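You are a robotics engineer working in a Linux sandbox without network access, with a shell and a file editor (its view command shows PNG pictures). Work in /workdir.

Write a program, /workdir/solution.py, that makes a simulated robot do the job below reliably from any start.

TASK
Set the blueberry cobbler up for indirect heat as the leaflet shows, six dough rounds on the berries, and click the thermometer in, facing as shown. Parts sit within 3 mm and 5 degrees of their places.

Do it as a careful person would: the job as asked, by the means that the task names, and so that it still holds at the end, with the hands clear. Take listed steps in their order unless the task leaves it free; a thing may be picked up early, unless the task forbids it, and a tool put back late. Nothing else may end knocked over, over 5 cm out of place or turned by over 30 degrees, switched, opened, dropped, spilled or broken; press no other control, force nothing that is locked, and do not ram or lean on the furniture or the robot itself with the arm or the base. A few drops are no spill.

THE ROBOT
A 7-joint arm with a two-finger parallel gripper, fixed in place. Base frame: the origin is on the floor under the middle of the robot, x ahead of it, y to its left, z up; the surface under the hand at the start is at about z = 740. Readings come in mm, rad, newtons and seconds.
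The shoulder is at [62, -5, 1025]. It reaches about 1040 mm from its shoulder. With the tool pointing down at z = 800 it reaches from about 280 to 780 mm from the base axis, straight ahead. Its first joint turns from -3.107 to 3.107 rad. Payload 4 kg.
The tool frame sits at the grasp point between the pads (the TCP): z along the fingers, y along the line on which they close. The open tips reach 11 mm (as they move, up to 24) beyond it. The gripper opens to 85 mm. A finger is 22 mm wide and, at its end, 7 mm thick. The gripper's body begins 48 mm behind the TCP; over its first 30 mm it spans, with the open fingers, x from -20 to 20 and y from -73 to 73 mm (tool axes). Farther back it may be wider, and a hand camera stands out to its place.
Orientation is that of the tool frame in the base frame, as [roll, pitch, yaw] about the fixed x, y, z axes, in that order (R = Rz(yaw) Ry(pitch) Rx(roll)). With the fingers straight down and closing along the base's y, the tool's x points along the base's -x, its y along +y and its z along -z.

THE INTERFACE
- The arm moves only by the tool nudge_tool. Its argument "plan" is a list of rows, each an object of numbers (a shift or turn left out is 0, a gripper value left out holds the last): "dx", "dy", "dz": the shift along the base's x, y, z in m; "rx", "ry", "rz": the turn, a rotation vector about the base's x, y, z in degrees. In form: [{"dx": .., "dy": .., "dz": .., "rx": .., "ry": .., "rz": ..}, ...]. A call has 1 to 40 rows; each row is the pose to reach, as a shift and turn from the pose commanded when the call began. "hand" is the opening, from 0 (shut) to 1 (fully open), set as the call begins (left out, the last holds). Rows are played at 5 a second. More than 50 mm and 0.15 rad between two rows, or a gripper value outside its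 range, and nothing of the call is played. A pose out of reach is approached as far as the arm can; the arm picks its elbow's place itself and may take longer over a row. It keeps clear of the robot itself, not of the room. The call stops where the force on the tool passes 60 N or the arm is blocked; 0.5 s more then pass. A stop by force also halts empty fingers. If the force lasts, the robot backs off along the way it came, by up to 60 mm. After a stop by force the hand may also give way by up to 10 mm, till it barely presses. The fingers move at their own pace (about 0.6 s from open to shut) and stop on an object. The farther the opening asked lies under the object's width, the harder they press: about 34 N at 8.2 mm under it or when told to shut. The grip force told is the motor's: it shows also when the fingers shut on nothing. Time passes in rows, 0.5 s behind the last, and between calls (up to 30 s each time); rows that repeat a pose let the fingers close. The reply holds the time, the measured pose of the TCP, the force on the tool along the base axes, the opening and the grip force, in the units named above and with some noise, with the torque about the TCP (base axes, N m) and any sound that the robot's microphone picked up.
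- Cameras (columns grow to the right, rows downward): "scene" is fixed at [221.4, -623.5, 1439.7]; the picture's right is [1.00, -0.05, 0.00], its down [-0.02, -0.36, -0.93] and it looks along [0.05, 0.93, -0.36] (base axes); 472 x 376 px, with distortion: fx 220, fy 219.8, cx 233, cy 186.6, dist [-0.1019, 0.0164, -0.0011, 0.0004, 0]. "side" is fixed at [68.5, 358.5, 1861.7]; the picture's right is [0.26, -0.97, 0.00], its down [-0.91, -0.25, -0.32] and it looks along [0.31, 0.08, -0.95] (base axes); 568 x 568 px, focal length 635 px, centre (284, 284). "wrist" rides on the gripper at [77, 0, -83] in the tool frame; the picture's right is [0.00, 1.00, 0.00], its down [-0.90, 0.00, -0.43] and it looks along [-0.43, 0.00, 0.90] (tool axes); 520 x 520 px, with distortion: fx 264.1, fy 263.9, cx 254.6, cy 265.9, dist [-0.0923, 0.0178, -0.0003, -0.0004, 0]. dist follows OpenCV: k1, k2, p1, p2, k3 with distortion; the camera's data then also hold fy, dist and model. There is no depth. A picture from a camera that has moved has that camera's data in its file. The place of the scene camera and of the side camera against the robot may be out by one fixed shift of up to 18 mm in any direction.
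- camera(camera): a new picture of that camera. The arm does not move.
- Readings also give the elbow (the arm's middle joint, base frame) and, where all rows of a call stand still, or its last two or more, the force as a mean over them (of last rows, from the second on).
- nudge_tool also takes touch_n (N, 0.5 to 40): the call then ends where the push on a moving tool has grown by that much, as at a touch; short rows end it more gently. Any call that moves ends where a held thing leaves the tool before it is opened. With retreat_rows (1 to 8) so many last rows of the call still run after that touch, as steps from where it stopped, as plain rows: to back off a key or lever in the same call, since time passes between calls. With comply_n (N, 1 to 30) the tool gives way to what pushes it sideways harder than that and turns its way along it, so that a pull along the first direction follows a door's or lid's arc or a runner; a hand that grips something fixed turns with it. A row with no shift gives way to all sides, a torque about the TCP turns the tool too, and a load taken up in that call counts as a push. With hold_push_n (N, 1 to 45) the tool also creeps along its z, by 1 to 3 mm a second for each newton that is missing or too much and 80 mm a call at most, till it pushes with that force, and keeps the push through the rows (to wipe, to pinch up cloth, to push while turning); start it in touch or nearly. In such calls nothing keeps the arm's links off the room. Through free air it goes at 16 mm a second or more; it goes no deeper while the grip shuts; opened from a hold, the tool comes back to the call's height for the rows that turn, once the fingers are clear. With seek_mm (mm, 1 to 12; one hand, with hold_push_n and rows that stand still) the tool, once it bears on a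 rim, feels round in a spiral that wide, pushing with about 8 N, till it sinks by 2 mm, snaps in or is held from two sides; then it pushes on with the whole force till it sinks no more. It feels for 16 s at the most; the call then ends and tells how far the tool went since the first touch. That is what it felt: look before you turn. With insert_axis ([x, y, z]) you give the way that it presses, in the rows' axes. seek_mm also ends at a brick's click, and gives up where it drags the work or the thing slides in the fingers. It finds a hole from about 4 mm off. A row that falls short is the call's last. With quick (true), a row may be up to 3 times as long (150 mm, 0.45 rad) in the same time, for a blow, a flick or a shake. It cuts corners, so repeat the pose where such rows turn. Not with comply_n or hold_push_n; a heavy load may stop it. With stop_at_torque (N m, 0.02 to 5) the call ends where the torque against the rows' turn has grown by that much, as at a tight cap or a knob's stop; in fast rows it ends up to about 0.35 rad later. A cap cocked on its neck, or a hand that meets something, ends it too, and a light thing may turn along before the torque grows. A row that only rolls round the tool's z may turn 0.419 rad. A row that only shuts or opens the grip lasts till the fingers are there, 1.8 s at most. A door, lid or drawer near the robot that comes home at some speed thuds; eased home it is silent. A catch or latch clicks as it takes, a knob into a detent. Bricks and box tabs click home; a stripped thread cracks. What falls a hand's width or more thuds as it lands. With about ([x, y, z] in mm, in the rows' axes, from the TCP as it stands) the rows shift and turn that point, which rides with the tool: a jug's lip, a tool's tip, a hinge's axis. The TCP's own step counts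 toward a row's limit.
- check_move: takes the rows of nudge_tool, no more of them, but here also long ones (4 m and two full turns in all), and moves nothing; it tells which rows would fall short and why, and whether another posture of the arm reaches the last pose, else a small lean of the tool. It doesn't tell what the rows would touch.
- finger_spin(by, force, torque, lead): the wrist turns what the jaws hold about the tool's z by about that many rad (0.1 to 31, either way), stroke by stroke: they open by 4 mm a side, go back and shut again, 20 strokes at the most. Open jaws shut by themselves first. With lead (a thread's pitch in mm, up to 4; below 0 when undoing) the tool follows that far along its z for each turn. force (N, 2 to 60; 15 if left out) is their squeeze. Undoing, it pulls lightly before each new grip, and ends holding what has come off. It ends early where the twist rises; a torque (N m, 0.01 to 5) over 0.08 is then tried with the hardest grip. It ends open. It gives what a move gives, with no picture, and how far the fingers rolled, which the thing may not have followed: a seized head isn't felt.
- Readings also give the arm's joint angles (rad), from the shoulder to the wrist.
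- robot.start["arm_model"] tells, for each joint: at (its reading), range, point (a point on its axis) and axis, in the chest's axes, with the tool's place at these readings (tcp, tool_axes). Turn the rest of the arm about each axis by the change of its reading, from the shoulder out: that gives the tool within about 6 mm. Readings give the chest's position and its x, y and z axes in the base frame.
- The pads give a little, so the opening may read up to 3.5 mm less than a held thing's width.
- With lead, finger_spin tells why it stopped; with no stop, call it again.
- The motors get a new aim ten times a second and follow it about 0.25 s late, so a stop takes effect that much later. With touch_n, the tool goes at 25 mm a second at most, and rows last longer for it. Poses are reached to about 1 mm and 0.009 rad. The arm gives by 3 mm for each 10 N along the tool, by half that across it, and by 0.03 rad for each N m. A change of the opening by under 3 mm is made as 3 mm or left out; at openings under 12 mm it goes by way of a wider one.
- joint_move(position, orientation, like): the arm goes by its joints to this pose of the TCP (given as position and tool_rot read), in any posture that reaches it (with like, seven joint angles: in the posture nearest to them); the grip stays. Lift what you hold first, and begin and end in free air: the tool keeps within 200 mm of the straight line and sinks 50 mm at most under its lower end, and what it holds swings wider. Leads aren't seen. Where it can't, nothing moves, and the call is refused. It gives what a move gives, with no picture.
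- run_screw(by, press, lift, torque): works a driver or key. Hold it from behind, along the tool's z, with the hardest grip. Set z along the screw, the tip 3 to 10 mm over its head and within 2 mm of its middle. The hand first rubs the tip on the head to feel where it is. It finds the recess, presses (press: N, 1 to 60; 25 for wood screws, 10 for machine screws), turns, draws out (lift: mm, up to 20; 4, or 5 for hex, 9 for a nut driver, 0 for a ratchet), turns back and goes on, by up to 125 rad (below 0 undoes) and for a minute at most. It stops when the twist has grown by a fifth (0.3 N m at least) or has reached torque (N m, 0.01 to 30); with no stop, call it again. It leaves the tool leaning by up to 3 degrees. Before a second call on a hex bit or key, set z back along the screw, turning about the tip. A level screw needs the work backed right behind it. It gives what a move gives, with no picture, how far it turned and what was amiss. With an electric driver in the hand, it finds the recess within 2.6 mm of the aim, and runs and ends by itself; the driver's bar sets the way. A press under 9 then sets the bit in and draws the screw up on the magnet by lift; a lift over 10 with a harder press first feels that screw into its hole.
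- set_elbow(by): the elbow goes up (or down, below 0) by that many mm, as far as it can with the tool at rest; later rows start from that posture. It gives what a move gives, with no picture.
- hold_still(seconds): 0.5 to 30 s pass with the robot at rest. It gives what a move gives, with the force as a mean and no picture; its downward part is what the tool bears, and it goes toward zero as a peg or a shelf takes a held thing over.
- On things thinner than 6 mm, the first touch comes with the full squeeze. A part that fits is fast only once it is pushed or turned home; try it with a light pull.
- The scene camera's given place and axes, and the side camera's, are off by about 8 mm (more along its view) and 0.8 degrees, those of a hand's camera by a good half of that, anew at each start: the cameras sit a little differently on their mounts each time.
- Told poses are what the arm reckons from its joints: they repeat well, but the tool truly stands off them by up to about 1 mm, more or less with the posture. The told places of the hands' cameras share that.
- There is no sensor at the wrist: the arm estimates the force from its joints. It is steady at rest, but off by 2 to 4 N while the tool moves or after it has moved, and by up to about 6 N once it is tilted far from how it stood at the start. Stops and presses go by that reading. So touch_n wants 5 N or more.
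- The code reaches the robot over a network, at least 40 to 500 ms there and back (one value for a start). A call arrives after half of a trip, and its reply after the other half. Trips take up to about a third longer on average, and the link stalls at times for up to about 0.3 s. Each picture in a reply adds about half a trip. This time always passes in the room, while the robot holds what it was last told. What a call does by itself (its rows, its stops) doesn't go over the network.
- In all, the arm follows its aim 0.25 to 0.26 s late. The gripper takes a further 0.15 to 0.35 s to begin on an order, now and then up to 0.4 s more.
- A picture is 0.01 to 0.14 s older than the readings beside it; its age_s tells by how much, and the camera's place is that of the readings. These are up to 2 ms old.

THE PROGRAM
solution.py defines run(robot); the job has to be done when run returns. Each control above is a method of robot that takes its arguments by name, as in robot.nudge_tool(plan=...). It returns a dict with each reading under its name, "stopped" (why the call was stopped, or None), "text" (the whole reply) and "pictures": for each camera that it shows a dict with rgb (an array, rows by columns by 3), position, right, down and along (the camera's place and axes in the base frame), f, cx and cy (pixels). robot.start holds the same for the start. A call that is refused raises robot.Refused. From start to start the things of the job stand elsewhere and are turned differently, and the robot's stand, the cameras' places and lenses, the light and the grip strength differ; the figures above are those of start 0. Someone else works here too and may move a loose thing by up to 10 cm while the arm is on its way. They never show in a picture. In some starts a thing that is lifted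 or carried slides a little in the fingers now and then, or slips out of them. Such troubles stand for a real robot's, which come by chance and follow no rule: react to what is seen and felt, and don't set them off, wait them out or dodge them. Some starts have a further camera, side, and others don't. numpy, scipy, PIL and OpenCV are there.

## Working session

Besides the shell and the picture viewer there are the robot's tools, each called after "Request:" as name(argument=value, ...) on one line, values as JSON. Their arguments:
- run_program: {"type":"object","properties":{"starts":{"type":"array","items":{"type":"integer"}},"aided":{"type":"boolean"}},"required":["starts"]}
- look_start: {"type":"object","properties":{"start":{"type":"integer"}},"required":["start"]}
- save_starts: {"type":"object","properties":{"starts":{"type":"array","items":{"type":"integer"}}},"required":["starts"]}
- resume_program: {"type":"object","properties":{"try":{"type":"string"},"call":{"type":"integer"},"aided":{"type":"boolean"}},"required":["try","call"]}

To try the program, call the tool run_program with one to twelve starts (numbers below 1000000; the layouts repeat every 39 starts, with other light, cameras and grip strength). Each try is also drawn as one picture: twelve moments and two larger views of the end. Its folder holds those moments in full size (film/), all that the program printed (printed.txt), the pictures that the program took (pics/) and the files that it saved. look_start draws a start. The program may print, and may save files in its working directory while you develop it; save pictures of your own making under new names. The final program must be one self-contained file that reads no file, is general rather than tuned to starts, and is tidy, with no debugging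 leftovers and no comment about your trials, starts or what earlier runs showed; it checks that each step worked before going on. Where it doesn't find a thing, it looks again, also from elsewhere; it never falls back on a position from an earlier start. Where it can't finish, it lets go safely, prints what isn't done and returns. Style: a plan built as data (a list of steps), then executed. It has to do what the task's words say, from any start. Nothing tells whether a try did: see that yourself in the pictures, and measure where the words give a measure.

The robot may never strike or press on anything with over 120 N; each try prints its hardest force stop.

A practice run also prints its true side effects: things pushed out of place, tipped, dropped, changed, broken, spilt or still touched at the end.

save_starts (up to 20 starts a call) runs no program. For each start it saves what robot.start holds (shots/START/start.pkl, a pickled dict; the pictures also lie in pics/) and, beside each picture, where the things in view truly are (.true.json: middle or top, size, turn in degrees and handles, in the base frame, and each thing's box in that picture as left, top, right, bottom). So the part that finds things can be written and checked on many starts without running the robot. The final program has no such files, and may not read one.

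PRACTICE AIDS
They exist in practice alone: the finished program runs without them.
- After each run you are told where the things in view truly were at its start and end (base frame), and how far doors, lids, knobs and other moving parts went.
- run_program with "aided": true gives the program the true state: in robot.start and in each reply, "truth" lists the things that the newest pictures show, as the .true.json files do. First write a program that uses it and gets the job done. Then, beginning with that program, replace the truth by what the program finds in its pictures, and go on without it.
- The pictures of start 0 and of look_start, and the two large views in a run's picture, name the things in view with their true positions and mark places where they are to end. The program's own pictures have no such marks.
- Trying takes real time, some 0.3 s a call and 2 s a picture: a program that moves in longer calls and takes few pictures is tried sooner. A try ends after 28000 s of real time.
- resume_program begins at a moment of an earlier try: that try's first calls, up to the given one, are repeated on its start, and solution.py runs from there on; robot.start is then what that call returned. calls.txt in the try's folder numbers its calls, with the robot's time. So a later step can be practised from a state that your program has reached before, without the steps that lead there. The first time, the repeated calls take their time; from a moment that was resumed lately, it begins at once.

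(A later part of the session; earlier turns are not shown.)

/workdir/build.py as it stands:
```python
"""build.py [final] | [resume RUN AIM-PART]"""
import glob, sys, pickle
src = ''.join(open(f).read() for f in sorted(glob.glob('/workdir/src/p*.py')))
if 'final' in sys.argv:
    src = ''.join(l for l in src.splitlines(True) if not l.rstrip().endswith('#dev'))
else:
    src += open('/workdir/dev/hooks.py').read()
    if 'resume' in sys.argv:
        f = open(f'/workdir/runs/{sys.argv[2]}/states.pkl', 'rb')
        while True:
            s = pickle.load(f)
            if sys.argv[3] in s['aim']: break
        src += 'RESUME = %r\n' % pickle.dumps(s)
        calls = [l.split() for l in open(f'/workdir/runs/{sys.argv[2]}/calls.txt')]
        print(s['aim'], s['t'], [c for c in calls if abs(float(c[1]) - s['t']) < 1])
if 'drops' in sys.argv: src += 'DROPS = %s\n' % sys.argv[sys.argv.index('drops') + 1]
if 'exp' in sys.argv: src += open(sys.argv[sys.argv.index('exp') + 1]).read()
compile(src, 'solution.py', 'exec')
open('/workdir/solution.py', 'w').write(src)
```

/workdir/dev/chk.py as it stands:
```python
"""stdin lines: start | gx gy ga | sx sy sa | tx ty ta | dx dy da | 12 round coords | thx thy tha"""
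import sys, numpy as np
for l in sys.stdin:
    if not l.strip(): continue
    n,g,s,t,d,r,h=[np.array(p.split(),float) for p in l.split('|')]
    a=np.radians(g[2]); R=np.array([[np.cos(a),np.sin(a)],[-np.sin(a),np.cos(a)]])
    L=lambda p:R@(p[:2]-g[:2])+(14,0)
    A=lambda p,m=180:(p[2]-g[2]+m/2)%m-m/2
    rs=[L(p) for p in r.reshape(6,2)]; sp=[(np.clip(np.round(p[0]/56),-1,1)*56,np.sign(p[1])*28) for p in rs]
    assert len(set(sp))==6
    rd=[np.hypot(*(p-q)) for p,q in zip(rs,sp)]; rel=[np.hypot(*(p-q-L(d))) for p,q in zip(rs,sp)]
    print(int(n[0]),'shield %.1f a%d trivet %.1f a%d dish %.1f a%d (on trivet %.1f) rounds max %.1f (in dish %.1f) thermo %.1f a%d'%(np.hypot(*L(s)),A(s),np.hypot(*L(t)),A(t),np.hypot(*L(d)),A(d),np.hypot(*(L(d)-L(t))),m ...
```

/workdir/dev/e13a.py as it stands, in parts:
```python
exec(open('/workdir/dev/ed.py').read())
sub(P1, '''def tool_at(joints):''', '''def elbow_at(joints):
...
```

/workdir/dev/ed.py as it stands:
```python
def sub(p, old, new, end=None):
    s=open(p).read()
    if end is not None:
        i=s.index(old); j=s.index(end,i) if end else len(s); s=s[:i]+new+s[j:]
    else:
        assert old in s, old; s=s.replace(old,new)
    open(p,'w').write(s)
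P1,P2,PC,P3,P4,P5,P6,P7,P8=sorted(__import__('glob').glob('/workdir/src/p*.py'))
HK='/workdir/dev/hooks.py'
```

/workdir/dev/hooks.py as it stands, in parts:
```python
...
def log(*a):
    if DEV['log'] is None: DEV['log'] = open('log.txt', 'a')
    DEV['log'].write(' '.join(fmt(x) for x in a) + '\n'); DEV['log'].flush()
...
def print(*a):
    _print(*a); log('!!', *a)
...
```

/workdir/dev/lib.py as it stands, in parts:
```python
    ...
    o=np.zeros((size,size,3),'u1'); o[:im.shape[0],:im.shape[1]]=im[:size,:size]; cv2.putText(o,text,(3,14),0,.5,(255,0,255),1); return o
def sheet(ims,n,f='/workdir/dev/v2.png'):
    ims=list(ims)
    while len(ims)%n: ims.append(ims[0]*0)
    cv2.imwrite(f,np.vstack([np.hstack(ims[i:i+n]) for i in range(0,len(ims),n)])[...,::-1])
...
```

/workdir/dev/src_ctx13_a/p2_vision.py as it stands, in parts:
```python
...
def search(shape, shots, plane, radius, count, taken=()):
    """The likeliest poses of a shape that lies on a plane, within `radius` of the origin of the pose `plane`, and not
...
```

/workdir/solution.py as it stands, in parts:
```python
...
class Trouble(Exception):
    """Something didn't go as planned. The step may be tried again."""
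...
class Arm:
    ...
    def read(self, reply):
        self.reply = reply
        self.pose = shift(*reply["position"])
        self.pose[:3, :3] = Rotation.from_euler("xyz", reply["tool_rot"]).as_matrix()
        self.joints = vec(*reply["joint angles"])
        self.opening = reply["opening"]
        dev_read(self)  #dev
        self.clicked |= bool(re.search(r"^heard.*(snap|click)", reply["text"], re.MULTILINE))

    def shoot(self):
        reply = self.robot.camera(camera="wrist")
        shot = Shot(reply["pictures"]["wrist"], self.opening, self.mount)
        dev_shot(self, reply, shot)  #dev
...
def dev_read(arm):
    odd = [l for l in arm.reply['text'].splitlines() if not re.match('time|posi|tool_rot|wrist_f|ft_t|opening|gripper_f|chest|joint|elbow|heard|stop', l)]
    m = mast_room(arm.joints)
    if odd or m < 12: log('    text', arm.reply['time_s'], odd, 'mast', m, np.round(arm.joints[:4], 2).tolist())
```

```bash
cd /workdir; cat > dev/t125.py <<'E'
import re,glob
n=bad=lean=0
for f in sorted(glob.glob('/workdir/runs/04[89]_*/log.txt')+glob.glob('/workdir/runs/05[023]_*/log.txt')+glob.glob('/workdir/runs/06[01]_*/log.txt')+glob.glob('/workdir/runs/072_*/log.txt')):
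    for l in open(f):
        m=re.search(r'#(\d+) near dough round \[(.*?)\] tilt ([\d.]+) err \[(.*?)\].*truetilt (\d+)',l)
        if not m: continue
        t,T=float(m[3]),float(m[5]); n+=1; lean+=8<T<60
        if abs(t-T)>10: bad+=1; print(f.split('/')[-2],m[1],m[2],t,T,m[4])
print(n,lean,bad)
E
python3 dev/t125.py; grep -n "def fit_round" -A32 src/p2_vision.py src/p5_parts.py | cut -c1-170; grep -n "def true_side_up" -A22 src/p*.py | cut -c1-170
```

```text
048_start92 34  523.8 -258.1  757.6 0.0 22.0 -1.2 -0.1  0.6
049_start99 45 664.1 248.7 756.  0.7 18.0 0.1 0.7 0. 
052_start109 72  572.5 -196.4  756.9 0.0 24.0 -0.5  0.6 -0.1
052_start117 38 387.2 616.2 754.8 4.6 16.0 -0.8 -0.8 -0.2
060_start39 88 431.  417.4 760.3 29.4 149.0  0.  -0.6  1.3
060_start42 59  597.7 -281.5  757.1 0.0 21.0 -0.3 -0.5  0.1
060_start48 49 582.2 379.1 834.8 0.0 180.0  0.2 -1.9 -0.2
060_start48 64 462.4 412.8 756.4 20.0 157.0 -0.6 -1.2 -0.6
060_start48 102 550.  354.6 845.9 3.4 43.0 -1.  -1.4 -0.1
060_start48 172 464.8 399.2 754.6 6.6 18.0 -1.2 -1.8 -1.4
060_start48 182 558.3 396.9 834.8 0.0 180.0 -0.7 -1.1 -0.2
060_start60 45 663.4 247.8 756.3 1.4 18.0 -0.6 -0.2  0.3
060_start61 52 375.9 535.2 760.5 20.6 140.0 -0.1  0.2  0.5
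060_start61 56 375.9 534.6 757.8 0.0 140.0 -0.1 -0.4 -2.2
060_start61 60 375.7 534.9 762.1 4.1 140.0 -0.3 -0.1  2.1
060_start61 64 375.5 534.8 762.4 20.7 140.0 -0.5 -0.2  2.4
060_start61 68 376.1 534.6 757.8 0.0 140.0  0.1 -0.4 -2.2
060_start61 72 375.4 534.5 761.2 8.6 140.0 -0.6 -0.5  1.2
060_start61 76 375.4 535.1 762.8 3.2 140.0 -0.6  0.1  2.8
060_start64 80  557.6 -470.   841.6 22.2 158.0 -0.4 -0.  -0.4
061_start44 48 320.9 528.4 768.1 74.7 106.0 -0.1 -1.6  1.1
061_start51 113 274.1 540.5 759.5 37.1 143.0 -0.9 -0.5 -0.5
061_start57 84 488.4 536.1 841.7 15.0 28.0 -0.6  0.1 -1.3
072_start120 52  596.7 -281.2  757.4 0.0 21.0 -1.3 -0.2  0.4
072_start120 57  595.7 -281.3  755.2 169.3 22.0 -1.3 -0.3 -1.8
072_start174 57 346.4 837.  750.1 16.3 0.0 -0.6 -0.   0.1
072_start83 39 391.6 352.9 758.2 31.1 150.0  0.6 -0.1  0.2
616 102 27
src/p2_vision.py:384:def fit_round(shots, guess, sides, slopes):
src/p2_vision.py-385-    """Fits a round with one of these sides up. One that doesn't fit well at once may lean by about one of the slopes,
src/p2_vision.py-386-    in any direction."""
src/p2_vision.py-387-    best = fit(ROUND, shots, guess, LOOSE * NO_SPIN)
src/p2_vision.py-388-    if not .4 < best.support < .9 or STEEP < tilt(guess) < 180 - STEEP:
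src/p2_vision.py-389-        return best
src/p2_vision.py-390-    upright = shift(*place(best.pose)) @ turn("z", yaw(guess))
src/p2_vision.py-391-    leans = [upright, *(upright @ turn(turn("z", angle)[:3, 0], slope)
src/p2_vision.py-392-                        for slope in slopes for angle in range(0, 360, 45))]
src/p2_vision.py-393-    other = best_fit(ROUND, shots, [lean @ side for lean in leans for side in sides], LOOSE * NO_SPIN, 4.)
src/p2_vision.py-394-    return other if other.support > best.support + .02 else best
src/p2_vision.py-395-
src/p2_vision.py-396-
src/p2_vision.py-397-def shows_underside(shots, pose):
src/p2_vision.py-398-    """Whether a round that lies flat is upside down: its underside is a little wider than its top."""
src/p2_vision.py-399-    wider = []
src/p2_vision.py-400-    for shot in shots:
src/p2_vision.py-401-        face = fit(ROUND_FACE, [shot], pose, FLAT * NO_SPIN, 3.).pose
src/p2_vision.py-402-        pixel = np.linalg.norm(shot.eye - place(face)) / shot.focal[0]
src/p2_vision.py-403-        matches = [match_edges(shot, edges, face, 2.5) for edges in ROUND_FACE.edges]
src/p2_vision.py-404-        wider += [-pixel * np.median(misses([m], face)[m.weight > .5])
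src/p2_vision.py-405-                  for m in matches if m and (m.weight > .5).sum() > 6]
src/p2_vision.py-406-    return len(wider) > 1 and np.mean(wider) > .13
src/p2_vision.py-407-
src/p2_vision.py-408-
src/p2_vision.py-409-def true_side_up(shots, pose, before):
src/p2_vision.py-410-    """Which way up a fallen round is: told by its face where it lies flat, by how it was before where it stands."""
src/p2_vision.py-411-    upright = pose if tilt(pose) < 90 else pose @ UPSIDE_DOWN
src/p2_vision.py-412-    if tilt(upright) < 1:
src/p2_vision.py-413-        over = shows_underside(shots, upright)
src/p2_vision.py-414-    else:
src/p2_vision.py-415-        over = tilt(upright) > STEEP and upright[:3, 2] @ before[:3, 2] < 0
src/p2_vision.py-416-    return upright @ UPSIDE_DOWN if over else upright
src/p2_vision.py:409:def true_side_up(shots, pose, before):
src/p2_vision.py-410-    """Which way up a fallen round is: told by its face where it lies flat, by how it was before where it stands."""
src/p2_vision.py-411-    upright = pose if tilt(pose) < 90 else pose @ UPSIDE_DOWN
src/p2_vision.py-412-    if tilt(upright) < 1:
src/p2_vision.py-413-        over = shows_underside(shots, upright)
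src/p2_vision.py-414-    else:
src/p2_vision.py-415-        over = tilt(upright) > STEEP and upright[:3, 2] @ before[:3, 2] < 0
src/p2_vision.py-416-    return upright @ UPSIDE_DOWN if over else upright
src/p2_vision.py-417-
src/p2_vision.py-418-
src/p2_vision.py-419-def tumbled(shape, shots, foot, radius):
src/p2_vision.py-420-    """Likely poses of a large part that has fallen and may lean on something, near a point on the table."""
src/p2_vision.py-421-    sightings = []
src/p2_vision.py-422-    for height, slope in product((15, 35, 55, 75), (0, 12, 24, 36)):
src/p2_vision.py-423-        for angle in np.linspace(0, 360, max(slope // 2, 1), endpoint=False):
src/p2_vision.py-424-            plane = shift(*foot + height * UP) @ turn(turn("z", angle)[:3, 0], slope)
src/p2_vision.py-425-            sightings += [fit(shape, shots, guess, LOOSE, 8.) for guess in search(shape, shots[:1], plane, radius, 1)]
src/p2_vision.py-426-    sightings.sort(key=attrgetter("support"), reverse=True)
src/p2_vision.py-427-    return [fit(shape, shots, sighting.pose, LOOSE, 12.).pose for sighting in sightings[:10]]
src/p2_vision.py-428-
src/p2_vision.py-429-
src/p2_vision.py-430-def tumbled_rounds(shots, foot, radius, heights):
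src/p2_vision.py-431-    """Likely poses of a round that has fallen and may stand on its edge or lean on something."""
```

```bash
cd /workdir; cat src/p5_parts.py
```

```text
# ---------------------------------------------------------------------------------------------------- parts and grips

# `tool` is the tool's pose in the part's frame. The fingers come in at the opening `enter`, are told to go to `shut`,
# then read within `reads`, and let go at `leave`.
Grip = namedtuple("Grip", "tool enter shut reads leave cost")
LEANS = (0, 12, -12, 24, 35, 45)
UPRIGHT = turn("y", 90)


def pads(orientation, spot, width, ahead=0.):
    """The tool with its fingertips, `width` apart, at `spot`, and then moved `ahead` along their ends."""
    return shift(*spot) @ orientation @ shift(x=ahead, z=-fingertip(width))


def sine(angle):
    return np.sin(np.radians(angle))


SHIELD_GRIPS = [
    Grip(pads(hand(along + back, lean), (*wall, 5 + abs(sine(lean)) * (11 - 12 * abs(sine(lean)))), 3, 12 * sine(lean)),
         25, 0, (1.5, 7), 25, cost + abs(lean) / 150)
    for wall, along, cost in (((0, -78.5), 0, 0), ((113.5, 0), 90, .3)) for back in (0, 180) for lean in LEANS]
TRIVET_GRIPS = [Grip(pads(hand(90, lean), (x, 0, 22), 48), 55, 30, (44, 51), 55, abs(lean) / 100 + abs(x) / 30)
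                for x in (0, 22, -22, 44, -44, 66, -66) for lean in LEANS]
DISH_GRIPS = [
    Grip(pads(turn("x", 13) @ hand(towards, lean), (0, -60.3, 32.6 + 11 * abs(sine(lean))), 4),
         25, 0, (2, 12), 25, abs(lean) / 40)
    for towards in (0, 180) for lean in (0, 10, -10, 20)]
ROUND_GRIPS = [Grip(pads(hand(0, lean), (0, 0, 2), 42, 8 * sine(lean)),
                    enter, 41.5, (33, 46), 46.5, cost + abs(lean) / 100)
               for enter, cost in ((58, 0), (50, .3)) for lean in LEANS]
ROUND_GRIPS += [Grip(pads(hand(0, lean), (0, 0, 2), 42, ahead), 50, 41.5, (33, 46), 46.5, 1.)  # For tight corners.
                for lean, ahead in ((0, 6), (0, -6), (-24, -3), (55, 6.5))]
ROUND_GRIPS += [Grip(pads(hand(0), (0, 0, height), 42, ahead), 49, 41.5, (33, 46), 46.5, height / 2)  # Beside a wall.
                for height, ahead in ((5, 6), (5, -6), (7, 0))]
UNDERSIDE_GRIPS = [grip._replace(tool=UPSIDE_DOWN @ grip.tool, cost=grip.cost + 2) for grip in ROUND_GRIPS]
STEEP_GRIPS = [Grip(pads(hand(0, lean), (0, 0, 0), 42) @ shift(z=past),
                    enter, 41.5, (33, 46), 50, cost + shallow + min(abs(lean), 75) / 100)
               for enter, cost in ((58, 0), (50, .3)) for past, shallow in ((6, 0), (0, .5))
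               for lean in (*range(25, 195, 13), -38, -51)]
EDGE_GRIPS = [Grip(pads(turn("y", -90) @ hand(towards), (past, 0, 0), 19), enter, 18, (12, 23), 30, cost + shallow)
              for enter, cost in ((36, 1.5), (29, 1.8)) for past, shallow in ((4, 0), (-6, .4))
              for towards in (90, -90)]
RIM_GRIPS = [Grip(pads(hand(towards, lean), (0, 0, max(-3.5, 11 * abs(sine(lean)) - 10)), 46, 7 * sine(lean)),
                  enter, 30, (42, 49), 58, cost + abs(lean) / 100 + abs(sine(towards)) / 4)
             for enter, cost in ((60, 0), (53, .3)) for towards in (0, 25, -25, 180, 155, -155, 45, -45, 135, -135)
             for lean in (*LEANS, 55, 65)]
COLLAR_GRIPS = [Grip(pads(hand(towards, lean), (37, 0, -3.5), 16, min(lean / 4, 6)),
                     enter, 0, (12, 18), 28, cost + lean / 100)
                for enter, cost in ((28, 1), (21, 1.4)) for towards in (0, 180) for lean in (0, 12, 24, 35)]
STANDING_GRIPS = [Grip(pads(hand(0, lean), (7, 0, 2.5), 46), opening, 30, (42, 49), opening, cost + narrow)
                  for lean, cost in ((50, 0), (42, .2), (56, .2)) for opening, narrow in ((60, 0), (53, .2))]
FACE_GRIPS = [Grip(inverse(UPRIGHT) @ pads(hand(towards, lean), (0, 0, 7), 14), 34, 0, (11, 18), 34, abs(lean) / 60)
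              for towards in (90, -90) for lean in (0, 12, -12, 24, 35)]

# How a held part may slip: from one of the `guesses` on, with a `freedom` as in `fit`. A slip is made up for once a
# shift or turn passes its `notice`; those without one vanish as the part is set down.
Slipping = namedtuple("Slipping", "shape guesses freedom notice")
NEVER = np.inf
WALL_SLIPS = [shift(x=-6), shift(x=6), shift(z=6), *[turn("y", angle) for angle in range(-40, 41, 4) if angle]]
SAGS = [turn("x", angle) for angle in (-18, -12, -6, 6, 12, 18)]
DIAL_SLIPS = [*[shift(**{axis: by}) for axis in "xz" for by in (-5, 5)],
              *[turn("y", pitch) @ turn("z", spin) for pitch in range(-30, 31, 10) for spin in range(-21, 22, 7)]]
SHIELD_SLIPPING = Slipping(SHIELD, WALL_SLIPS, vec(3, .5, 3, 5, 5, .5), vec(2.7, NEVER, 4.5, NEVER, 3, NEVER))
TRIVET_SLIPPING = SHIELD_SLIPPING._replace(shape=HELD_TRIVET)
DISH_SLIPPING = SHIELD_SLIPPING._replace(shape=DISH, guesses=WALL_SLIPS + SAGS)
DIAL_SLIPPING = Slipping(HELD_THERMOMETER, DIAL_SLIPS, vec(2, .5, 2, 1, 3, 3), vec(2.7, NEVER, 2.7, NEVER, 3.5, 2.5))

# `afar` is the shape to search for and `sure` the support that counts as seen. `levels` are the heights over the
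# table at which the part may lie flat; the last is the one in the stack.
Part = namedtuple("Part", "shape afar sure levels solids grips slipping", defaults=((), None))

GRATE_PART = Part(GRATE, GRATE, .5, (0,), [
    slab(146, 96, 0, GRATE_TOP), slab(10.5, 10.5, 0, SOCKET_TOP, 10.5, at=SOCKET_PLACE[:2]),
    *[slab(14, 14, 0, 26, at=(x - 14, y)) for x in (-110, 110) for y in (-75, 75)]])
SHIELD_PART = Part(SHIELD, SHIELD, .7, (0, 17.4), [slab(115, 80, 0, 3, 10), slab(115, 80, 0, 20, 10, 3)],
                   SHIELD_GRIPS, SHIELD_SLIPPING)
TRIVET_PART = Part(TRIVET, TRIVET, .7, (0, 21.2), [slab(109.5, 74.5, 0, 30)], TRIVET_GRIPS, TRIVET_SLIPPING)
DISH_PART = Part(DISH, DISH, .48, (0, 51.2), [
    slab(88, 59, 0, 34, 20), slab(94, 65.5, 0, 50.5, 24, 5.7), *[slab(15, 28, 42, 50, at=(x, 0)) for x in (-112, 112)]],
    DISH_GRIPS, DISH_SLIPPING)
ROUND_PART = Part(ROUND, ROUND_FROM_AFAR, .5, (10, 18, 27.4, 38, 115.2, 95.2), [slab(22, 22, -10, 10, 22)], ROUND_GRIPS)
THERMOMETER_PART = Part(THERMOMETER, DIAL, .62, (7.7, 15.7, 25.1), [
    slab(23, 23, -7.5, 7.5, 23), slab(16, 4, -4, 4, at=(39, 0)), slab(3, 8, -7.5, 7.5, at=(37, 0))],
    RIM_GRIPS + COLLAR_GRIPS, DIAL_SLIPPING)
BOARD_PART = Part(BOARD, BOARD, .45, (0,), [slab(115, 65, 0, 8)])
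BLOCK_PART = Part(BLOCK, BLOCK, .85, (0,), [slab(30, 30, 0, 22)])
LEAFLET_PART = Part(LEAFLET, LEAFLET_FOOT, .7, (2,), [
    Solid(turn("x", 63) @ shift(0, 149, -20), vec(214, 152, 22), 0, 0), slab(214, 60, 0, 140, at=(0, 135))])


class Thing:
    """A part on the table. `home` is where it was found, `origin` where it was last taken from, and `spot` its place
    on the grate once its turn has come. `droop` is how far its edge may sink unseen while it is carried."""

    def __init__(self, part, pose=None):
        self.part, self.pose = part, pose
        self.home = self.origin = self.spot = None
        self.fallen = False
        self.name = part.shape.name
        self.small = min(part.shape.size[:2]) < 30
        self.droop = 0 if self.small else 20

    def solids(self):
        return posed(self.pose, self.part.solids)

    def top(self):
        return apply(self.pose, (0, 0, self.part.shape.size[2]))

    def footprint(self):
        return self.pose, self.part.afar.size

    def steep(self):
        """Whether the thing leans so far that it has to be laid flat before it can be put in its place."""
        return tilt(self.pose) > (STEEP if self.small else 6)

    def spins(self):
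        """The turns that leave the thing looking the same."""
        return [turn("z", angle) for angle in np.arange(0, 360, self.part.shape.symmetry or 7.5)]

    def turned_like(self, other):
        """Of the poses that leave the thing looking the same, the one nearest to the other pose."""
        return min((self.pose @ spin for spin in self.spins()), key=lambda pose: gap(pose, other)[1])
```

```bash
cd /workdir; cat > dev/e13b.py <<'E'
exec(open('/workdir/dev/ed.py').read())
sub(P4, '''reply["text"], re.MULTILINE))
''', '''reply["text"], re.MULTILINE))
        lean = re.search(r"^.* leant on .*", reply["text"], re.MULTILINE)
        if lean:
            raise Trouble(lean.group())
''')
sub(HK, "heard|stop', l)]", "heard|stop|mean', l)]")
E
python3 dev/e13b.py; python3 build.py final; python3 dev/lint.py; cp solution.py dev/final_073.py; diff dev/final_067.py solution.py; wc -l solution.py
```

```text
135c135,136
< def tool_at(joints):
---
> def elbow_at(joints):
>     """The pose at the elbow, with z along the forearm."""
138,139c139
<             @ turn("y", q[3]) @ shift(z=FOREARM) @ turn("z", -q[4]) @ turn("y", q[5]) @ turn("z", 180 - q[6])
<             @ shift(z=WRIST_TO_TCP))
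---
>             @ turn("y", q[3]))
142,145c142,145
< def ease(tool):
<     """How far, in rad, the arm stays from the ends of its comfortable range at this pose. Below 0: out of reach."""
<     q = joints_for(tool)
<     return min(q[3] - .4, 2.45 - q[3], 2.0 - abs(q[4]), q[5] - .2, 1.98 - q[5], 2.8 - abs(q[6]))
---
> def tool_at(joints):
>     q = np.degrees(joints)
>     return (elbow_at(joints) @ shift(z=FOREARM) @ turn("z", -q[4]) @ turn("y", q[5]) @ turn("z", 180 - q[6])
>             @ shift(z=WRIST_TO_TCP))
780a781,798
> # The robot's own mast, and the head that juts out from it just above the elbow.
> MAST = [slab(25, 25, 0, 1570, 25, at=(-45, 190)),
>         *posed(shift(-15, 0, 1508) @ turn("x", -90), [slab(63, 63, 110, 285, 63)])]
> FOREARM_LINE, FOREARM_RADIUS = np.linspace(0 * UP, FOREARM * UP, 9), 50.
> 
> 
> def mast_room(joints):
>     forearm = apply(elbow_at(joints), FOREARM_LINE)
>     return min(distance(solid, forearm).min() for solid in MAST) - FOREARM_RADIUS
> 
> 
> def ease(tool):
>     """How far, in rad, the arm stays from the ends of its comfortable range at this pose. Below 0: out of reach."""
>     q = joints_for(tool)
>     by_mast = (mast_room(q) - 15) / 50 if q[0] > .7 or q[1] < 0 else np.inf
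>     return min(q[3] - .4, 2.45 - q[3], 2.0 - abs(q[4]), q[5] - .2, 1.98 - q[5], 2.8 - abs(q[6]), by_mast)
> 
> 
839a858,860
>         lean = re.search(r"^.* leant on .*", reply["text"], re.MULTILINE)
>         if lean:
>             raise Trouble(lean.group())
875,877c896,897
<     def swing(self, goal):
<         """Goes by the joints to the posture with the elbow straight up."""
<         joints = joints_for(goal)
---
>     def swing(self, goal, joints):
>         """Goes by the joints to a pose, in this posture."""
1029a1050
> AZIMUTHS = -75, -45, -15, 15, 45, 62  # The directions to look for the grate in. Farther left is the mast.
1083c1104
<         self.arm.swing(last)
---
>         self.arm.swing(last, joints_for(last))
1218a1240,1248
>     def leave_mast(self):
>         """Where the arm stands close under the mast's head, turns it to the front before the elbow is raised."""
>         for angle in range(0, 90, 5):
>             joints = self.arm.joints - np.radians([angle, 0, 0, 0, 0, 0, 0])
>             if mast_room(joints) > 45:
>                 break
>         if angle:
>             self.arm.swing(about(SHOULDER, turn("z", -angle)) @ self.arm.pose, joints)
> 
1224c1254
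<         for azimuth in sorted(range(-75, 76, 30), key=lambda azimuth: abs(azimuth - .65 * start)):
---
>         for azimuth in sorted(AZIMUTHS, key=lambda azimuth: abs(azimuth - .65 * start)):
1878a1909
>     Step("turning the arm away from its mast", Job.leave_mast),
1943 solution.py
```

Request:
run_program(starts=[179,180,181,182,183,184,185,186,187,188])

```text
start 179: the program ran to its end; ended at 712 s after 344 calls; force stops 0; side effects: none; picture: runs/073_start179/film.png
truly, at the start (base frame, mm): iron baking grate middle [542.0, 484.0, 757.0], turned -88.0 degrees; heat shield middle [517.0, 791.0, 750.0], turned 18.0 degrees; wire trivet middle [585.0, 136.0, 755.0], turned -19.0 degrees; blueberry dish middle [360.0, 177.0, 766.0], turned -82.0 degrees; dough round middle [294.0, 478.0, 758.0], turned 91.0 degrees; dough round middle [303.0, 402.0, 758.0], turned -14.0 degrees; dough round middle [308.0, 659.0, 750.0], turned 58.0 degrees; dough round middle [263.0, 846.0, 750.0], turned 60.0 degrees; dough round middle [373.0, 497.0, 758.0], turned 6.0 degrees; dough round middle [533.0, 293.0, 750.0], turned 168.0 degrees; grate thermometer middle [352.0, 572.0, 756.0], turned -170.0 degrees; floured board middle [336.0, 494.0, 744.0], turned -86.0 degrees; wooden block middle [325.0, 735.0, 751.0], turned -90.0 degrees
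truly, at the end (base frame, mm): iron baking grate middle [542.0, 484.0, 757.0], turned -88.0 degrees; heat shield middle [543.0, 498.0, 767.0], turned 92.0 degrees; wire trivet middle [542.0, 497.0, 776.0], turned -88.0 degrees; blueberry dish middle [541.0, 497.0, 817.0], turned 92.0 degrees; dough round middle [517.0, 440.0, 835.0], turned 71.0 degrees; dough round middle [512.0, 552.0, 835.0], turned -42.0 degrees; dough round middle [571.0, 499.0, 835.0], turned 0.0 degrees; dough round middle [515.0, 496.0, 835.0], turned -7.0 degrees; dough round middle [573.0, 443.0, 835.0], turned -13.0 degrees; dough round middle [568.0, 555.0, 835.0], turned 126.0 degrees; grate thermometer middle [470.0, 350.0, 798.0], turned -87.0 degrees; floured board middle [336.0, 494.0, 744.0], turned -86.0 degrees; leaflet middle [792.0, 563.0, 873.0], turned -89.0 degrees; wooden block middle [325.0, 735.0, 751.0], turned -90.0 degrees
Trouble with the last look over the rounds: the dough round isn't in the fingers.
Done.

start 180: the program ran to its end; ended at 1014 s after 503 calls; force stops 0; side effects: none; picture: runs/073_start180/film.png
truly, at the start (base frame, mm): iron baking grate middle [473.0, -433.0, 757.0], turned -178.0 degrees; heat shield middle [756.0, -416.0, 750.0], turned 178.0 degrees; wire trivet middle [117.0, -542.0, 755.0], turned -173.0 degrees; blueberry dish middle [77.0, -296.0, 766.0], turned -3.0 degrees; dough round middle [426.0, -257.0, 758.0], turned -2.0 degrees; dough round middle [527.0, -268.0, 758.0], turned -18.0 degrees; dough round middle [372.0, -193.0, 754.0], turned 80.0 degrees; dough round middle [836.0, -249.0, 750.0], turned -47.0 degrees; dough round middle [347.0, -282.0, 750.0], turned -174.0 degrees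; dough round middle [653.0, -261.0, 750.0], turned -55.0 degrees; grate thermometer middle [758.0, -172.0, 748.0], turned -99.0 degrees; floured board middle [505.0, -243.0, 744.0], turned 180.0 degrees; wooden block middle [735.0, -225.0, 751.0], turned -180.0 degrees
truly, at the end (base frame, mm): iron baking grate middle [473.0, -433.0, 757.0], turned -178.0 degrees; heat shield middle [488.0, -432.0, 767.0], turned -178.0 degrees; wire trivet middle [488.0, -434.0, 776.0], turned -178.0 degrees; blueberry dish middle [487.0, -433.0, 817.0], turned -178.0 degrees; dough round middle [488.0, -460.0, 835.0], turned -47.0 degrees; dough round middle [543.0, -403.0, 835.0], turned -31.0 degrees; dough round middle [429.0, -405.0, 835.0], turned 85.0 degrees; dough round middle [485.0, -405.0, 835.0], turned 164.0 degrees; dough round middle [543.0, -459.0, 835.0], turned -99.0 degrees; dough round middle [431.0, -462.0, 835.0], turned 67.0 degrees; grate thermometer middle [339.0, -359.0, 798.0], turned -178.0 degrees; floured board middle [505.0, -243.0, 744.0], turned 180.0 degrees; leaflet middle [510.0, -691.0, 873.0], turned -179.0 degrees; wooden block middle [735.0, -226.0, 751.0], turned 179.0 degrees
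Trouble with the dish on the trivet: the dish isn't in the fingers.
Trouble with the front middle dough round: the dough round isn't in the fingers.
Trouble with the back right dough round: the dough round isn't in the fingers.
Trouble with the back right dough round: the dough round isn't in the fingers.
Trouble with the thermometer clicked in, facing the front: the thermometer isn't in the fingers.
Done.

start 181: the program ran to its end; ended at 587 s after 313 calls; force stops 0; side effects: none; picture: runs/073_start181/film.png
truly, at the start (base frame, mm): iron baking grate middle [535.0, -430.0, 757.0], turned -180.0 degrees; heat shield middle [818.0, -470.0, 750.0], turned 4.0 degrees; wire trivet middle [191.0, -533.0, 755.0], turned -118.0 degrees; blueberry dish middle [216.0, -254.0, 766.0], turned 176.0 degrees; dough round middle [717.0, -249.0, 750.0], turned 5.0 degrees; dough round middle [544.0, -185.0, 758.0], turned 68.0 degrees; dough round middle [414.0, -200.0, 750.0], turned -144.0 degrees; dough round middle [732.0, -337.0, 750.0], turned -22.0 degrees; dough round middle [555.0, -280.0, 758.0], turned -88.0 degrees; dough round middle [422.0, -285.0, 754.0], turned -27.0 degrees; grate thermometer middle [738.0, -155.0, 747.0], turned -22.0 degrees
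truly, at the end (base frame, mm): iron baking grate middle [535.0, -430.0, 757.0], turned -180.0 degrees; heat shield middle [550.0, -431.0, 767.0], turned 0.0 degrees; wire trivet middle [549.0, -431.0, 776.0], turned -179.0 degrees; blueberry dish middle [548.0, -431.0, 817.0], turned 0.0 degrees; dough round middle [492.0, -460.0, 835.0], turned -114.0 degrees; dough round middle [548.0, -403.0, 835.0], turned 9.0 degrees; dough round middle [604.0, -403.0, 835.0], turned 178.0 degrees; dough round middle [548.0, -458.0, 835.0], turned -74.0 degrees; dough round middle [493.0, -403.0, 835.0], turned -57.0 degrees; dough round middle [604.0, -458.0, 835.0], turned 79.0 degrees; grate thermometer middle [404.0, -353.0, 798.0], turned -179.0 degrees; floured board middle [555.0, -243.0, 744.0], turned 180.0 degrees; leaflet middle [556.0, -678.0, 873.0], turned 178.0 degrees; wooden block middle [785.0, -225.0, 751.0], turned -180.0 degrees
Done.

start 182: the program ran to its end; ended at 755 s after 348 calls; force stops 0; side effects: none; picture: runs/073_start182/film.png
truly, at the start (base frame, mm): iron baking grate middle [535.0, -430.0, 757.0], turned -180.0 degrees; heat shield middle [796.0, -413.0, 750.0], turned -91.0 degrees; wire trivet middle [190.0, -642.0, 755.0], turned -69.0 degrees; blueberry dish middle [212.0, -273.0, 766.0], turned 175.0 degrees; dough round middle [686.0, -176.0, 755.0], turned -11.0 degrees; dough round middle [555.0, -171.0, 757.0], turned 60.0 degrees; dough round middle [406.0, -289.0, 750.0], turned -14.0 degrees; dough round middle [655.0, -271.0, 758.0], turned -110.0 degrees; dough round middle [558.0, -258.0, 758.0], turned 48.0 degrees; dough round middle [481.0, -295.0, 758.0], turned -169.0 degrees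; grate thermometer middle [886.0, -229.0, 748.0], turned 139.0 degrees; floured board middle [559.0, -239.0, 744.0], turned -178.0 degrees; wooden block middle [785.0, -225.0, 751.0], turned -180.0 degrees
truly, at the end (base frame, mm): iron baking grate middle [535.0, -430.0, 757.0], turned -180.0 degrees; heat shield middle [548.0, -430.0, 767.0], turned 0.0 degrees; wire trivet middle [549.0, -430.0, 776.0], turned 0.0 degrees; blueberry dish middle [549.0, -430.0, 817.0], turned 0.0 degrees; dough round middle [549.0, -404.0, 835.0], turned -78.0 degrees; dough round middle [605.0, -402.0, 835.0], turned 2.0 degrees; dough round middle [605.0, -457.0, 835.0], turned 78.0 degrees; dough round middle [493.0, -403.0, 835.0], turned -132.0 degrees; dough round middle [549.0, -459.0, 835.0], turned 18.0 degrees; dough round middle [494.0, -458.0, 835.0], turned -146.0 degrees; grate thermometer middle [404.0, -352.0, 798.0], turned -180.0 degrees; floured board middle [559.0, -239.0, 744.0], turned -178.0 degrees; leaflet middle [581.0, -689.0, 873.0], turned 174.0 degrees; wooden block middle [785.0, -225.0, 751.0], turned -180.0 degrees
Trouble with the dish on the trivet: the dish isn't where it was.
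Trouble with the back middle dough round: the dough round isn't in the fingers.
Trouble with the back middle dough round: the dough round isn't in the fingers.
Done.

start 183: the program ran to its end; ended at 663 s after 349 calls; force stops 0; side effects: none; picture: runs/073_start183/film.png
truly, at the start (base frame, mm): iron baking grate middle [530.0, 435.0, 757.0], turned -90.0 degrees; heat shield middle [489.0, 754.0, 750.0], turned -175.0 degrees; wire trivet middle [550.0, 143.0, 755.0], turned -90.0 degrees; blueberry dish middle [366.0, 127.0, 766.0], turned -85.0 degrees; dough round middle [302.0, 508.0, 758.0], turned -94.0 degrees; dough round middle [384.0, 548.0, 756.0], turned -76.0 degrees; dough round middle [364.0, 307.0, 757.0], turned 166.0 degrees; dough round middle [521.0, 621.0, 750.0], turned 76.0 degrees; dough round middle [306.0, 366.0, 758.0], turned -100.0 degrees; dough round middle [278.0, 594.0, 750.0], turned 81.0 degrees; grate thermometer middle [322.0, 449.0, 756.0], turned 34.0 degrees; floured board middle [334.0, 430.0, 744.0], turned -94.0 degrees; wooden block middle [325.0, 685.0, 751.0], turned -90.0 degrees; leaflet middle [758.0, 437.0, 873.0], turned -86.0 degrees
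truly, at the end (base frame, mm): iron baking grate middle [530.0, 435.0, 757.0], turned -90.0 degrees; heat shield middle [531.0, 449.0, 767.0], turned -90.0 degrees; wire trivet middle [531.0, 449.0, 776.0], turned -90.0 degrees; blueberry dish middle [531.0, 449.0, 817.0], turned 90.0 degrees; dough round middle [558.0, 393.0, 835.0], turned -117.0 degrees; dough round middle [560.0, 449.0, 835.0], turned -131.0 degrees; dough round middle [503.0, 505.0, 835.0], turned 63.0 degrees; dough round middle [560.0, 505.0, 835.0], turned 128.0 degrees; dough round middle [502.0, 393.0, 835.0], turned -73.0 degrees; dough round middle [504.0, 450.0, 835.0], turned 18.0 degrees; grate thermometer middle [452.0, 304.0, 798.0], turned -90.0 degrees; floured board middle [334.0, 430.0, 744.0], turned -94.0 degrees; leaflet middle [758.0, 437.0, 873.0], turned -86.0 degrees; wooden block middle [325.0, 685.0, 751.0], turned -90.0 degrees
Trouble with the dish on the trivet: the dish isn't where it was.
Trouble with the front left dough round: the dough round isn't in the fingers.
Trouble with the front left dough round: the dough round isn't in the fingers.
Done.

start 184: the program ran to its end; ended at 642 s after 326 calls; force stops 0; side effects: none; picture: runs/073_start184/film.png
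truly, at the start (base frame, mm): iron baking grate middle [528.0, -498.0, 757.0], turned -178.0 degrees; heat shield middle [828.0, -471.0, 750.0], turned -117.0 degrees; wire trivet middle [164.0, -642.0, 755.0], turned 174.0 degrees; blueberry dish middle [206.0, -321.0, 766.0], turned -164.0 degrees; dough round middle [675.0, -225.0, 757.0], turned 107.0 degrees; dough round middle [577.0, -220.0, 756.0], turned -66.0 degrees; dough round middle [479.0, -256.0, 758.0], turned -134.0 degrees; dough round middle [631.0, -330.0, 758.0], turned -111.0 degrees; dough round middle [555.0, -330.0, 758.0], turned -88.0 degrees; dough round middle [486.0, -342.0, 758.0], turned 110.0 degrees; grate thermometer middle [902.0, -266.0, 748.0], turned -46.0 degrees; gas valve middle [-50.0, -415.0, 764.0], turned -163.0 degrees; gas valve middle [-50.0, -485.0, 764.0], turned -146.0 degrees; gas valve middle [-50.0, -345.0, 764.0], turned 180.0 degrees; sealing washer middle [-135.0, -415.0, 762.0], turned -180.0 degrees; sealing washer middle [-135.0, -473.0, 762.0], turned -180.0 degrees
truly, at the end (base frame, mm): iron baking grate middle [528.0, -498.0, 757.0], turned -178.0 degrees; heat shield middle [542.0, -498.0, 767.0], turned -177.0 degrees; wire trivet middle [543.0, -497.0, 776.0], turned -178.0 degrees; blueberry dish middle [543.0, -497.0, 817.0], turned 2.0 degrees; dough round middle [541.0, -469.0, 835.0], turned 37.0 degrees; dough round middle [597.0, -466.0, 835.0], turned -111.0 degrees; dough round middle [486.0, -471.0, 835.0], turned -146.0 degrees; dough round middle [543.0, -524.0, 835.0], turned 154.0 degrees; dough round middle [487.0, -527.0, 835.0], turned -100.0 degrees; dough round middle [601.0, -522.0, 835.0], turned 104.0 degrees;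 grate thermometer middle [394.0, -425.0, 798.0], turned -177.0 degrees; floured board middle [555.0, -293.0, 744.0], turned 180.0 degrees; leaflet middle [529.0, -739.0, 873.0], turned 180.0 degrees; wooden block middle [785.0, -275.0, 751.0], turned -180.0 degrees
Trouble with the back middle dough round: the dough round isn't where it was.
Done.

start 185: the program ran to its end; ended at 668 s after 321 calls; force stops 0; side effects: none; picture: runs/073_start185/film.png
truly, at the start (base frame, mm): iron baking grate middle [539.0, 467.0, 757.0], turned -89.0 degrees; heat shield middle [528.0, 784.0, 750.0], turned 88.0 degrees; wire trivet middle [664.0, 91.0, 755.0], turned -151.0 degrees; blueberry dish middle [365.0, 162.0, 766.0], turned -96.0 degrees; dough round middle [371.0, 577.0, 758.0], turned -144.0 degrees; dough round middle [269.0, 509.0, 756.0], turned 114.0 degrees; dough round middle [284.0, 373.0, 754.0], turned -64.0 degrees; dough round middle [400.0, 676.0, 750.0], turned 4.0 degrees; dough round middle [341.0, 466.0, 758.0], turned 178.0 degrees; dough round middle [395.0, 396.0, 758.0], turned 9.0 degrees; grate thermometer middle [295.0, 635.0, 753.0], turned 161.0 degrees; floured board middle [343.0, 505.0, 744.0], turned -90.0 degrees; leaflet middle [792.0, 490.0, 873.0], turned -84.0 degrees
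truly, at the end (base frame, mm): iron baking grate middle [539.0, 467.0, 757.0], turned -89.0 degrees; heat shield middle [540.0, 481.0, 767.0], turned 91.0 degrees; wire trivet middle [540.0, 481.0, 776.0], turned -88.0 degrees; blueberry dish middle [539.0, 482.0, 817.0], turned 91.0 degrees; dough round middle [510.0, 537.0, 835.0], turned -150.0 degrees; dough round middle [513.0, 424.0, 835.0], turned 52.0 degrees; dough round middle [511.0, 480.0, 835.0], turned 43.0 degrees; dough round middle [566.0, 537.0, 835.0], turned -10.0 degrees; dough round middle [567.0, 482.0, 835.0], turned 134.0 degrees; dough round middle [568.0, 425.0, 835.0], turned 3.0 degrees; grate thermometer middle [464.0, 335.0, 798.0], turned -89.0 degrees; floured board middle [343.0, 505.0, 744.0], turned -90.0 degrees; leaflet middle [792.0, 490.0, 873.0], turned -84.0 degrees; wooden block middle [325.0, 735.0, 751.0], turned -90.0 degrees
Trouble with the trivet in the shield: the trivet isn't where it was.
Done.

start 186: the program ran to its end; ended at 700 s after 360 calls; force stops 0; side effects: none; picture: runs/073_start186/film.png
truly, at the start (base frame, mm): iron baking grate middle [530.0, -440.0, 757.0], turned -179.0 degrees; heat shield middle [815.0, -415.0, 750.0], turned -85.0 degrees; wire trivet middle [232.0, -514.0, 755.0], turned -163.0 degrees; blueberry dish middle [228.0, -280.0, 766.0], turned -174.0 degrees; dough round middle [710.0, -209.0, 750.0], turned -78.0 degrees; dough round middle [546.0, -204.0, 758.0], turned -157.0 degrees; dough round middle [470.0, -204.0, 758.0], turned -134.0 degrees; dough round middle [648.0, -278.0, 758.0], turned 93.0 degrees; dough round middle [630.0, -192.0, 758.0], turned -87.0 degrees; dough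 round middle [564.0, -286.0, 758.0], turned -109.0 degrees; grate thermometer middle [890.0, -233.0, 748.0], turned -92.0 degrees; gas valve middle [-50.0, -435.0, 764.0], turned -146.0 degrees; gas valve middle [-50.0, -365.0, 764.0], turned -163.0 degrees; gas valve middle [-50.0, -295.0, 764.0], turned 180.0 degrees; sealing washer middle [-135.0, -423.0, 762.0], turned -180.0 degrees; sealing washer middle [-135.0, -365.0, 762.0], turned -180.0 degrees
truly, at the end (base frame, mm): iron baking grate middle [530.0, -440.0, 757.0], turned -179.0 degrees; heat shield middle [545.0, -439.0, 767.0], turned 1.0 degrees; wire trivet middle [545.0, -438.0, 776.0], turned -179.0 degrees; blueberry dish middle [543.0, -438.0, 817.0], turned 1.0 degrees; dough round middle [488.0, -469.0, 835.0], turned 170.0 degrees; dough round middle [544.0, -467.0, 835.0], turned 152.0 degrees; dough round middle [599.0, -465.0, 835.0], turned -94.0 degrees; dough round middle [543.0, -411.0, 835.0], turned 42.0 degrees; dough round middle [598.0, -409.0, 835.0], turned -71.0 degrees; dough round middle [486.0, -413.0, 835.0], turned -123.0 degrees; grate thermometer middle [397.0, -365.0, 798.0], turned -178.0 degrees; floured board middle [546.0, -241.0, 744.0], turned -180.0 degrees; leaflet middle [604.0, -676.0, 873.0], turned 177.0 degrees; wooden block middle [785.0, -225.0, 751.0], turned -180.0 degrees
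Done.

start 187: the program ran to its end; ended at 642 s after 322 calls; force stops 0; side effects: none; picture: runs/073_start187/film.png
truly, at the start (base frame, mm): iron baking grate middle [447.0, -442.0, 757.0], turned -177.0 degrees; heat shield middle [716.0, -429.0, 750.0], turned -85.0 degrees; wire trivet middle [131.0, -548.0, 755.0], turned -160.0 degrees; blueberry dish middle [109.0, -253.0, 766.0], turned -11.0 degrees; dough round middle [573.0, -197.0, 758.0], turned 96.0 degrees; dough round middle [450.0, -169.0, 756.0], turned 85.0 degrees; dough round middle [328.0, -188.0, 755.0], turned 25.0 degrees; dough round middle [531.0, -280.0, 758.0], turned -111.0 degrees; dough round middle [455.0, -280.0, 758.0], turned -88.0 degrees; dough round middle [323.0, -292.0, 754.0], turned -156.0 degrees; grate thermometer middle [398.0, -281.0, 756.0], turned 136.0 degrees; gas valve middle [-150.0, -365.0, 764.0], turned -163.0 degrees; gas valve middle [-150.0, -435.0, 764.0], turned -146.0 degrees; gas valve middle [-150.0, -295.0, 764.0], turned 180.0 degrees; sealing washer middle [-235.0, -365.0, 762.0], turned -180.0 degrees; sealing washer middle [-235.0, -423.0, 762.0], turned -180.0 degrees
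truly, at the end (base frame, mm): iron baking grate middle [447.0, -442.0, 757.0], turned -177.0 degrees; heat shield middle [460.0, -441.0, 767.0], turned 3.0 degrees; wire trivet middle [461.0, -441.0, 776.0], turned -177.0 degrees; blueberry dish middle [460.0, -441.0, 817.0], turned -177.0 degrees; dough round middle [404.0, -416.0, 835.0], turned 100.0 degrees; dough round middle [459.0, -414.0, 835.0], turned 12.0 degrees; dough round middle [515.0, -410.0, 835.0], turned -62.0 degrees; dough round middle [462.0, -469.0, 835.0], turned -153.0 degrees; dough round middle [406.0, -473.0, 835.0], turned -25.0 degrees; dough round middle [517.0, -467.0, 835.0], turned -69.0 degrees; grate thermometer middle [312.0, -371.0, 798.0], turned -177.0 degrees; floured board middle [455.0, -243.0, 744.0], turned -180.0 degrees; leaflet middle [504.0, -695.0, 873.0], turned 175.0 degrees; wooden block middle [685.0, -225.0, 751.0], turned -180.0 degrees
Done.

start 188: the program ran to its end; ended at 737 s after 397 calls; force stops 0; side effects: none; picture: runs/073_start188/film.png
truly, at the start (base frame, mm): iron baking grate middle [485.0, -447.0, 757.0], turned -178.0 degrees; heat shield middle [765.0, -419.0, 750.0], turned 107.0 degrees; wire trivet middle [120.0, -510.0, 755.0], turned -42.0 degrees; blueberry dish middle [237.0, -244.0, 766.0], turned 179.0 degrees; dough round middle [624.0, -207.0, 758.0], turned -53.0 degrees; dough round middle [513.0, -186.0, 758.0], turned 36.0 degrees; dough round middle [438.0, -209.0, 758.0], turned -136.0 degrees; dough round middle [595.0, -298.0, 758.0], turned 155.0 degrees; dough round middle [511.0, -259.0, 758.0], turned -74.0 degrees; dough round middle [436.0, -283.0, 758.0], turned -67.0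 degrees; grate thermometer middle [795.0, -204.0, 748.0], turned 35.0 degrees; gas valve middle [-100.0, -435.0, 764.0], turned -146.0 degrees; gas valve middle [-100.0, -365.0, 764.0], turned -163.0 degrees; gas valve middle [-100.0, -295.0, 764.0], turned 180.0 degrees; leaflet middle [495.0, -678.0, 873.0], turned -179.0 degrees; sealing washer middle [-185.0, -423.0, 762.0], turned -180.0 degrees
truly, at the end (base frame, mm): iron baking grate middle [485.0, -447.0, 757.0], turned -178.0 degrees; heat shield middle [498.0, -446.0, 767.0], turned -178.0 degrees; wire trivet middle [498.0, -447.0, 776.0], turned 2.0 degrees; blueberry dish middle [498.0, -445.0, 817.0], turned 2.0 degrees; dough round middle [497.0, -419.0, 835.0], turned -112.0 degrees; dough round middle [555.0, -472.0, 835.0], turned 14.0 degrees; dough round middle [441.0, -421.0, 835.0], turned -118.0 degrees; dough round middle [444.0, -476.0, 835.0], turned 158.0 degrees; dough round middle [499.0, -474.0, 835.0], turned -110.0 degrees; dough round middle [552.0, -416.0, 835.0], turned -27.0 degrees; grate thermometer middle [351.0, -375.0, 798.0], turned -177.0 degrees; floured board middle [513.0, -249.0, 744.0], turned 178.0 degrees; leaflet middle [495.0, -678.0, 873.0], turned -179.0 degrees; wooden block middle [745.0, -231.0, 751.0], turned 165.0 degrees
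Trouble with the front right dough round: the dough round isn't in the fingers.
Trouble with the front right dough round: the dough round isn't in the fingers.
Done.
```

```bash
cd /workdir; cmp solution.py dev/final_073.py && echo same; cat > dev/r073.txt <<'E'
179 | 542 484 -88 | 543 498 92 | 542 497 -88 | 541 497 92 | 517 440 512 552 571 499 515 496 573 443 568 555 | 470 350 -87
180 | 473 -433 -178 | 488 -432 -178 | 488 -434 -178 | 487 -433 -178 | 488 -460 543 -403 429 -405 485 -405 543 -459 431 -462 | 339 -359 -178
181 | 535 -430 -180 | 550 -431 0 | 549 -431 -179 | 548 -431 0 | 492 -460 548 -403 604 -403 548 -458 493 -403 604 -458 | 404 -353 -179
182 | 535 -430 -180 | 548 -430 0 | 549 -430 0 | 549 -430 0 | 549 -404 605 -402 605 -457 493 -403 549 -459 494 -458 | 404 -352 -180
183 | 530 435 -90 | 531 449 -90 | 531 449 -90 | 531 449 90 | 558 393 560 449 503 505 560 505 502 393 504 450 | 452 304 -90
184 | 528 -498 -178 | 542 -498 -177 | 543 -497 -178 | 543 -497 2 | 541 -469 597 -466 486 -471 543 -524 487 -527 601 -522 | 394 -425 -177
185 | 539 467 -89 | 540 481 91 | 540 481 -88 | 539 482 91 | 510 537 513 424 511 480 566 537 567 482 568 425 | 464 335 -89
186 | 530 -440 -179 | 545 -439 1 | 545 -438 -179 | 543 -438 1 | 488 -469 544 -467 599 -465 543 -411 598 -409 486 -413 | 397 -365 -178
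187 | 447 -442 -177 | 460 -441 3 | 461 -441 -177 | 460 -441 -177 | 404 -416 459 -414 515 -410 462 -469 406 -473 517 -467 | 312 -371 -177
188 | 485 -447 -178 | 498 -446 -178 | 498 -447 2 | 498 -445 2 | 497 -419 555 -472 441 -421 444 -476 499 -474 552 -416 | 351 -375 -177
E
python3 dev/chk.py < dev/r073.txt; ls runs/073_start179 runs/073_start179/film
python3 - <<'E'
import cv2, numpy as np, glob
ims=[]
for n in range(179,189):
    im=cv2.imread(f'/workdir/runs/073_start{n}/film.png'); h,w=im.shape[:2]
    c=im[600:,760:1160].copy(); cv2.putText(c,str(n),(5,22),0,.8,(0,0,255),2); ims.append(c)
cv2.imwrite('/workdir/dev/v2.png',np.vstack([np.hstack(ims[:5]),np.hstack(ims[5:])]))
E
```

```text
same
179 shield 1.5 a0 trivet 1.1 a0 dish 1.1 a0 (on trivet 1.0) rounds max 1.8 (in dish 2.3) thermo 1.6 a1
180 shield 1.1 a0 trivet 1.8 a0 dish 0.5 a0 (on trivet 1.4) rounds max 1.8 (in dish 2.2) thermo 1.0 a0
181 shield 1.4 a0 trivet 1.0 a1 dish 1.4 a0 (on trivet 1.0) rounds max 2.2 (in dish 1.0) thermo 1.1 a1
182 shield 1.0 a0 trivet 0.0 a0 dish 0.0 a0 (on trivet 0.0) rounds max 2.0 (in dish 2.0) thermo 0.5 a0
183 shield 1.0 a0 trivet 1.0 a0 dish 1.0 a0 (on trivet 0.0) rounds max 2.2 (in dish 1.4) thermo 0.5 a0
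184 shield 0.5 a1 trivet 1.1 a0 dish 1.1 a0 (on trivet 0.0) rounds max 2.6 (in dish 1.5) thermo 0.9 a1
185 shield 1.2 a0 trivet 1.2 a1 dish 1.0 a0 (on trivet 1.4) rounds max 1.4 (in dish 1.8) thermo 0.7 a0
186 shield 1.3 a0 trivet 2.0 a0 dish 2.0 a0 (on trivet 2.0) rounds max 2.3 (in dish 2.1) thermo 1.4 a1
187 shield 1.0 a0 trivet 0.3 a0 dish 1.0 a0 (on trivet 1.0) rounds max 1.5 (in dish 1.4) thermo 0.6 a0
188 shield 1.1 a0 trivet 1.1 a0 dish 1.8 a0 (on trivet 2.0) rounds max 2.1 (in dish 2.0) thermo 1.6 a1
runs/073_start179:
calls.txt
film
film.png
pics
printed.txt
solution.py

runs/073_start179/film:
00_0s.png
01_28s.png
02_76s.png
03_104s.png
04_134s.png
05_171s.png
06_225s.png
07_280s.png
08_348s.png
09_437s.png
10_581s.png
11_712s.png
```

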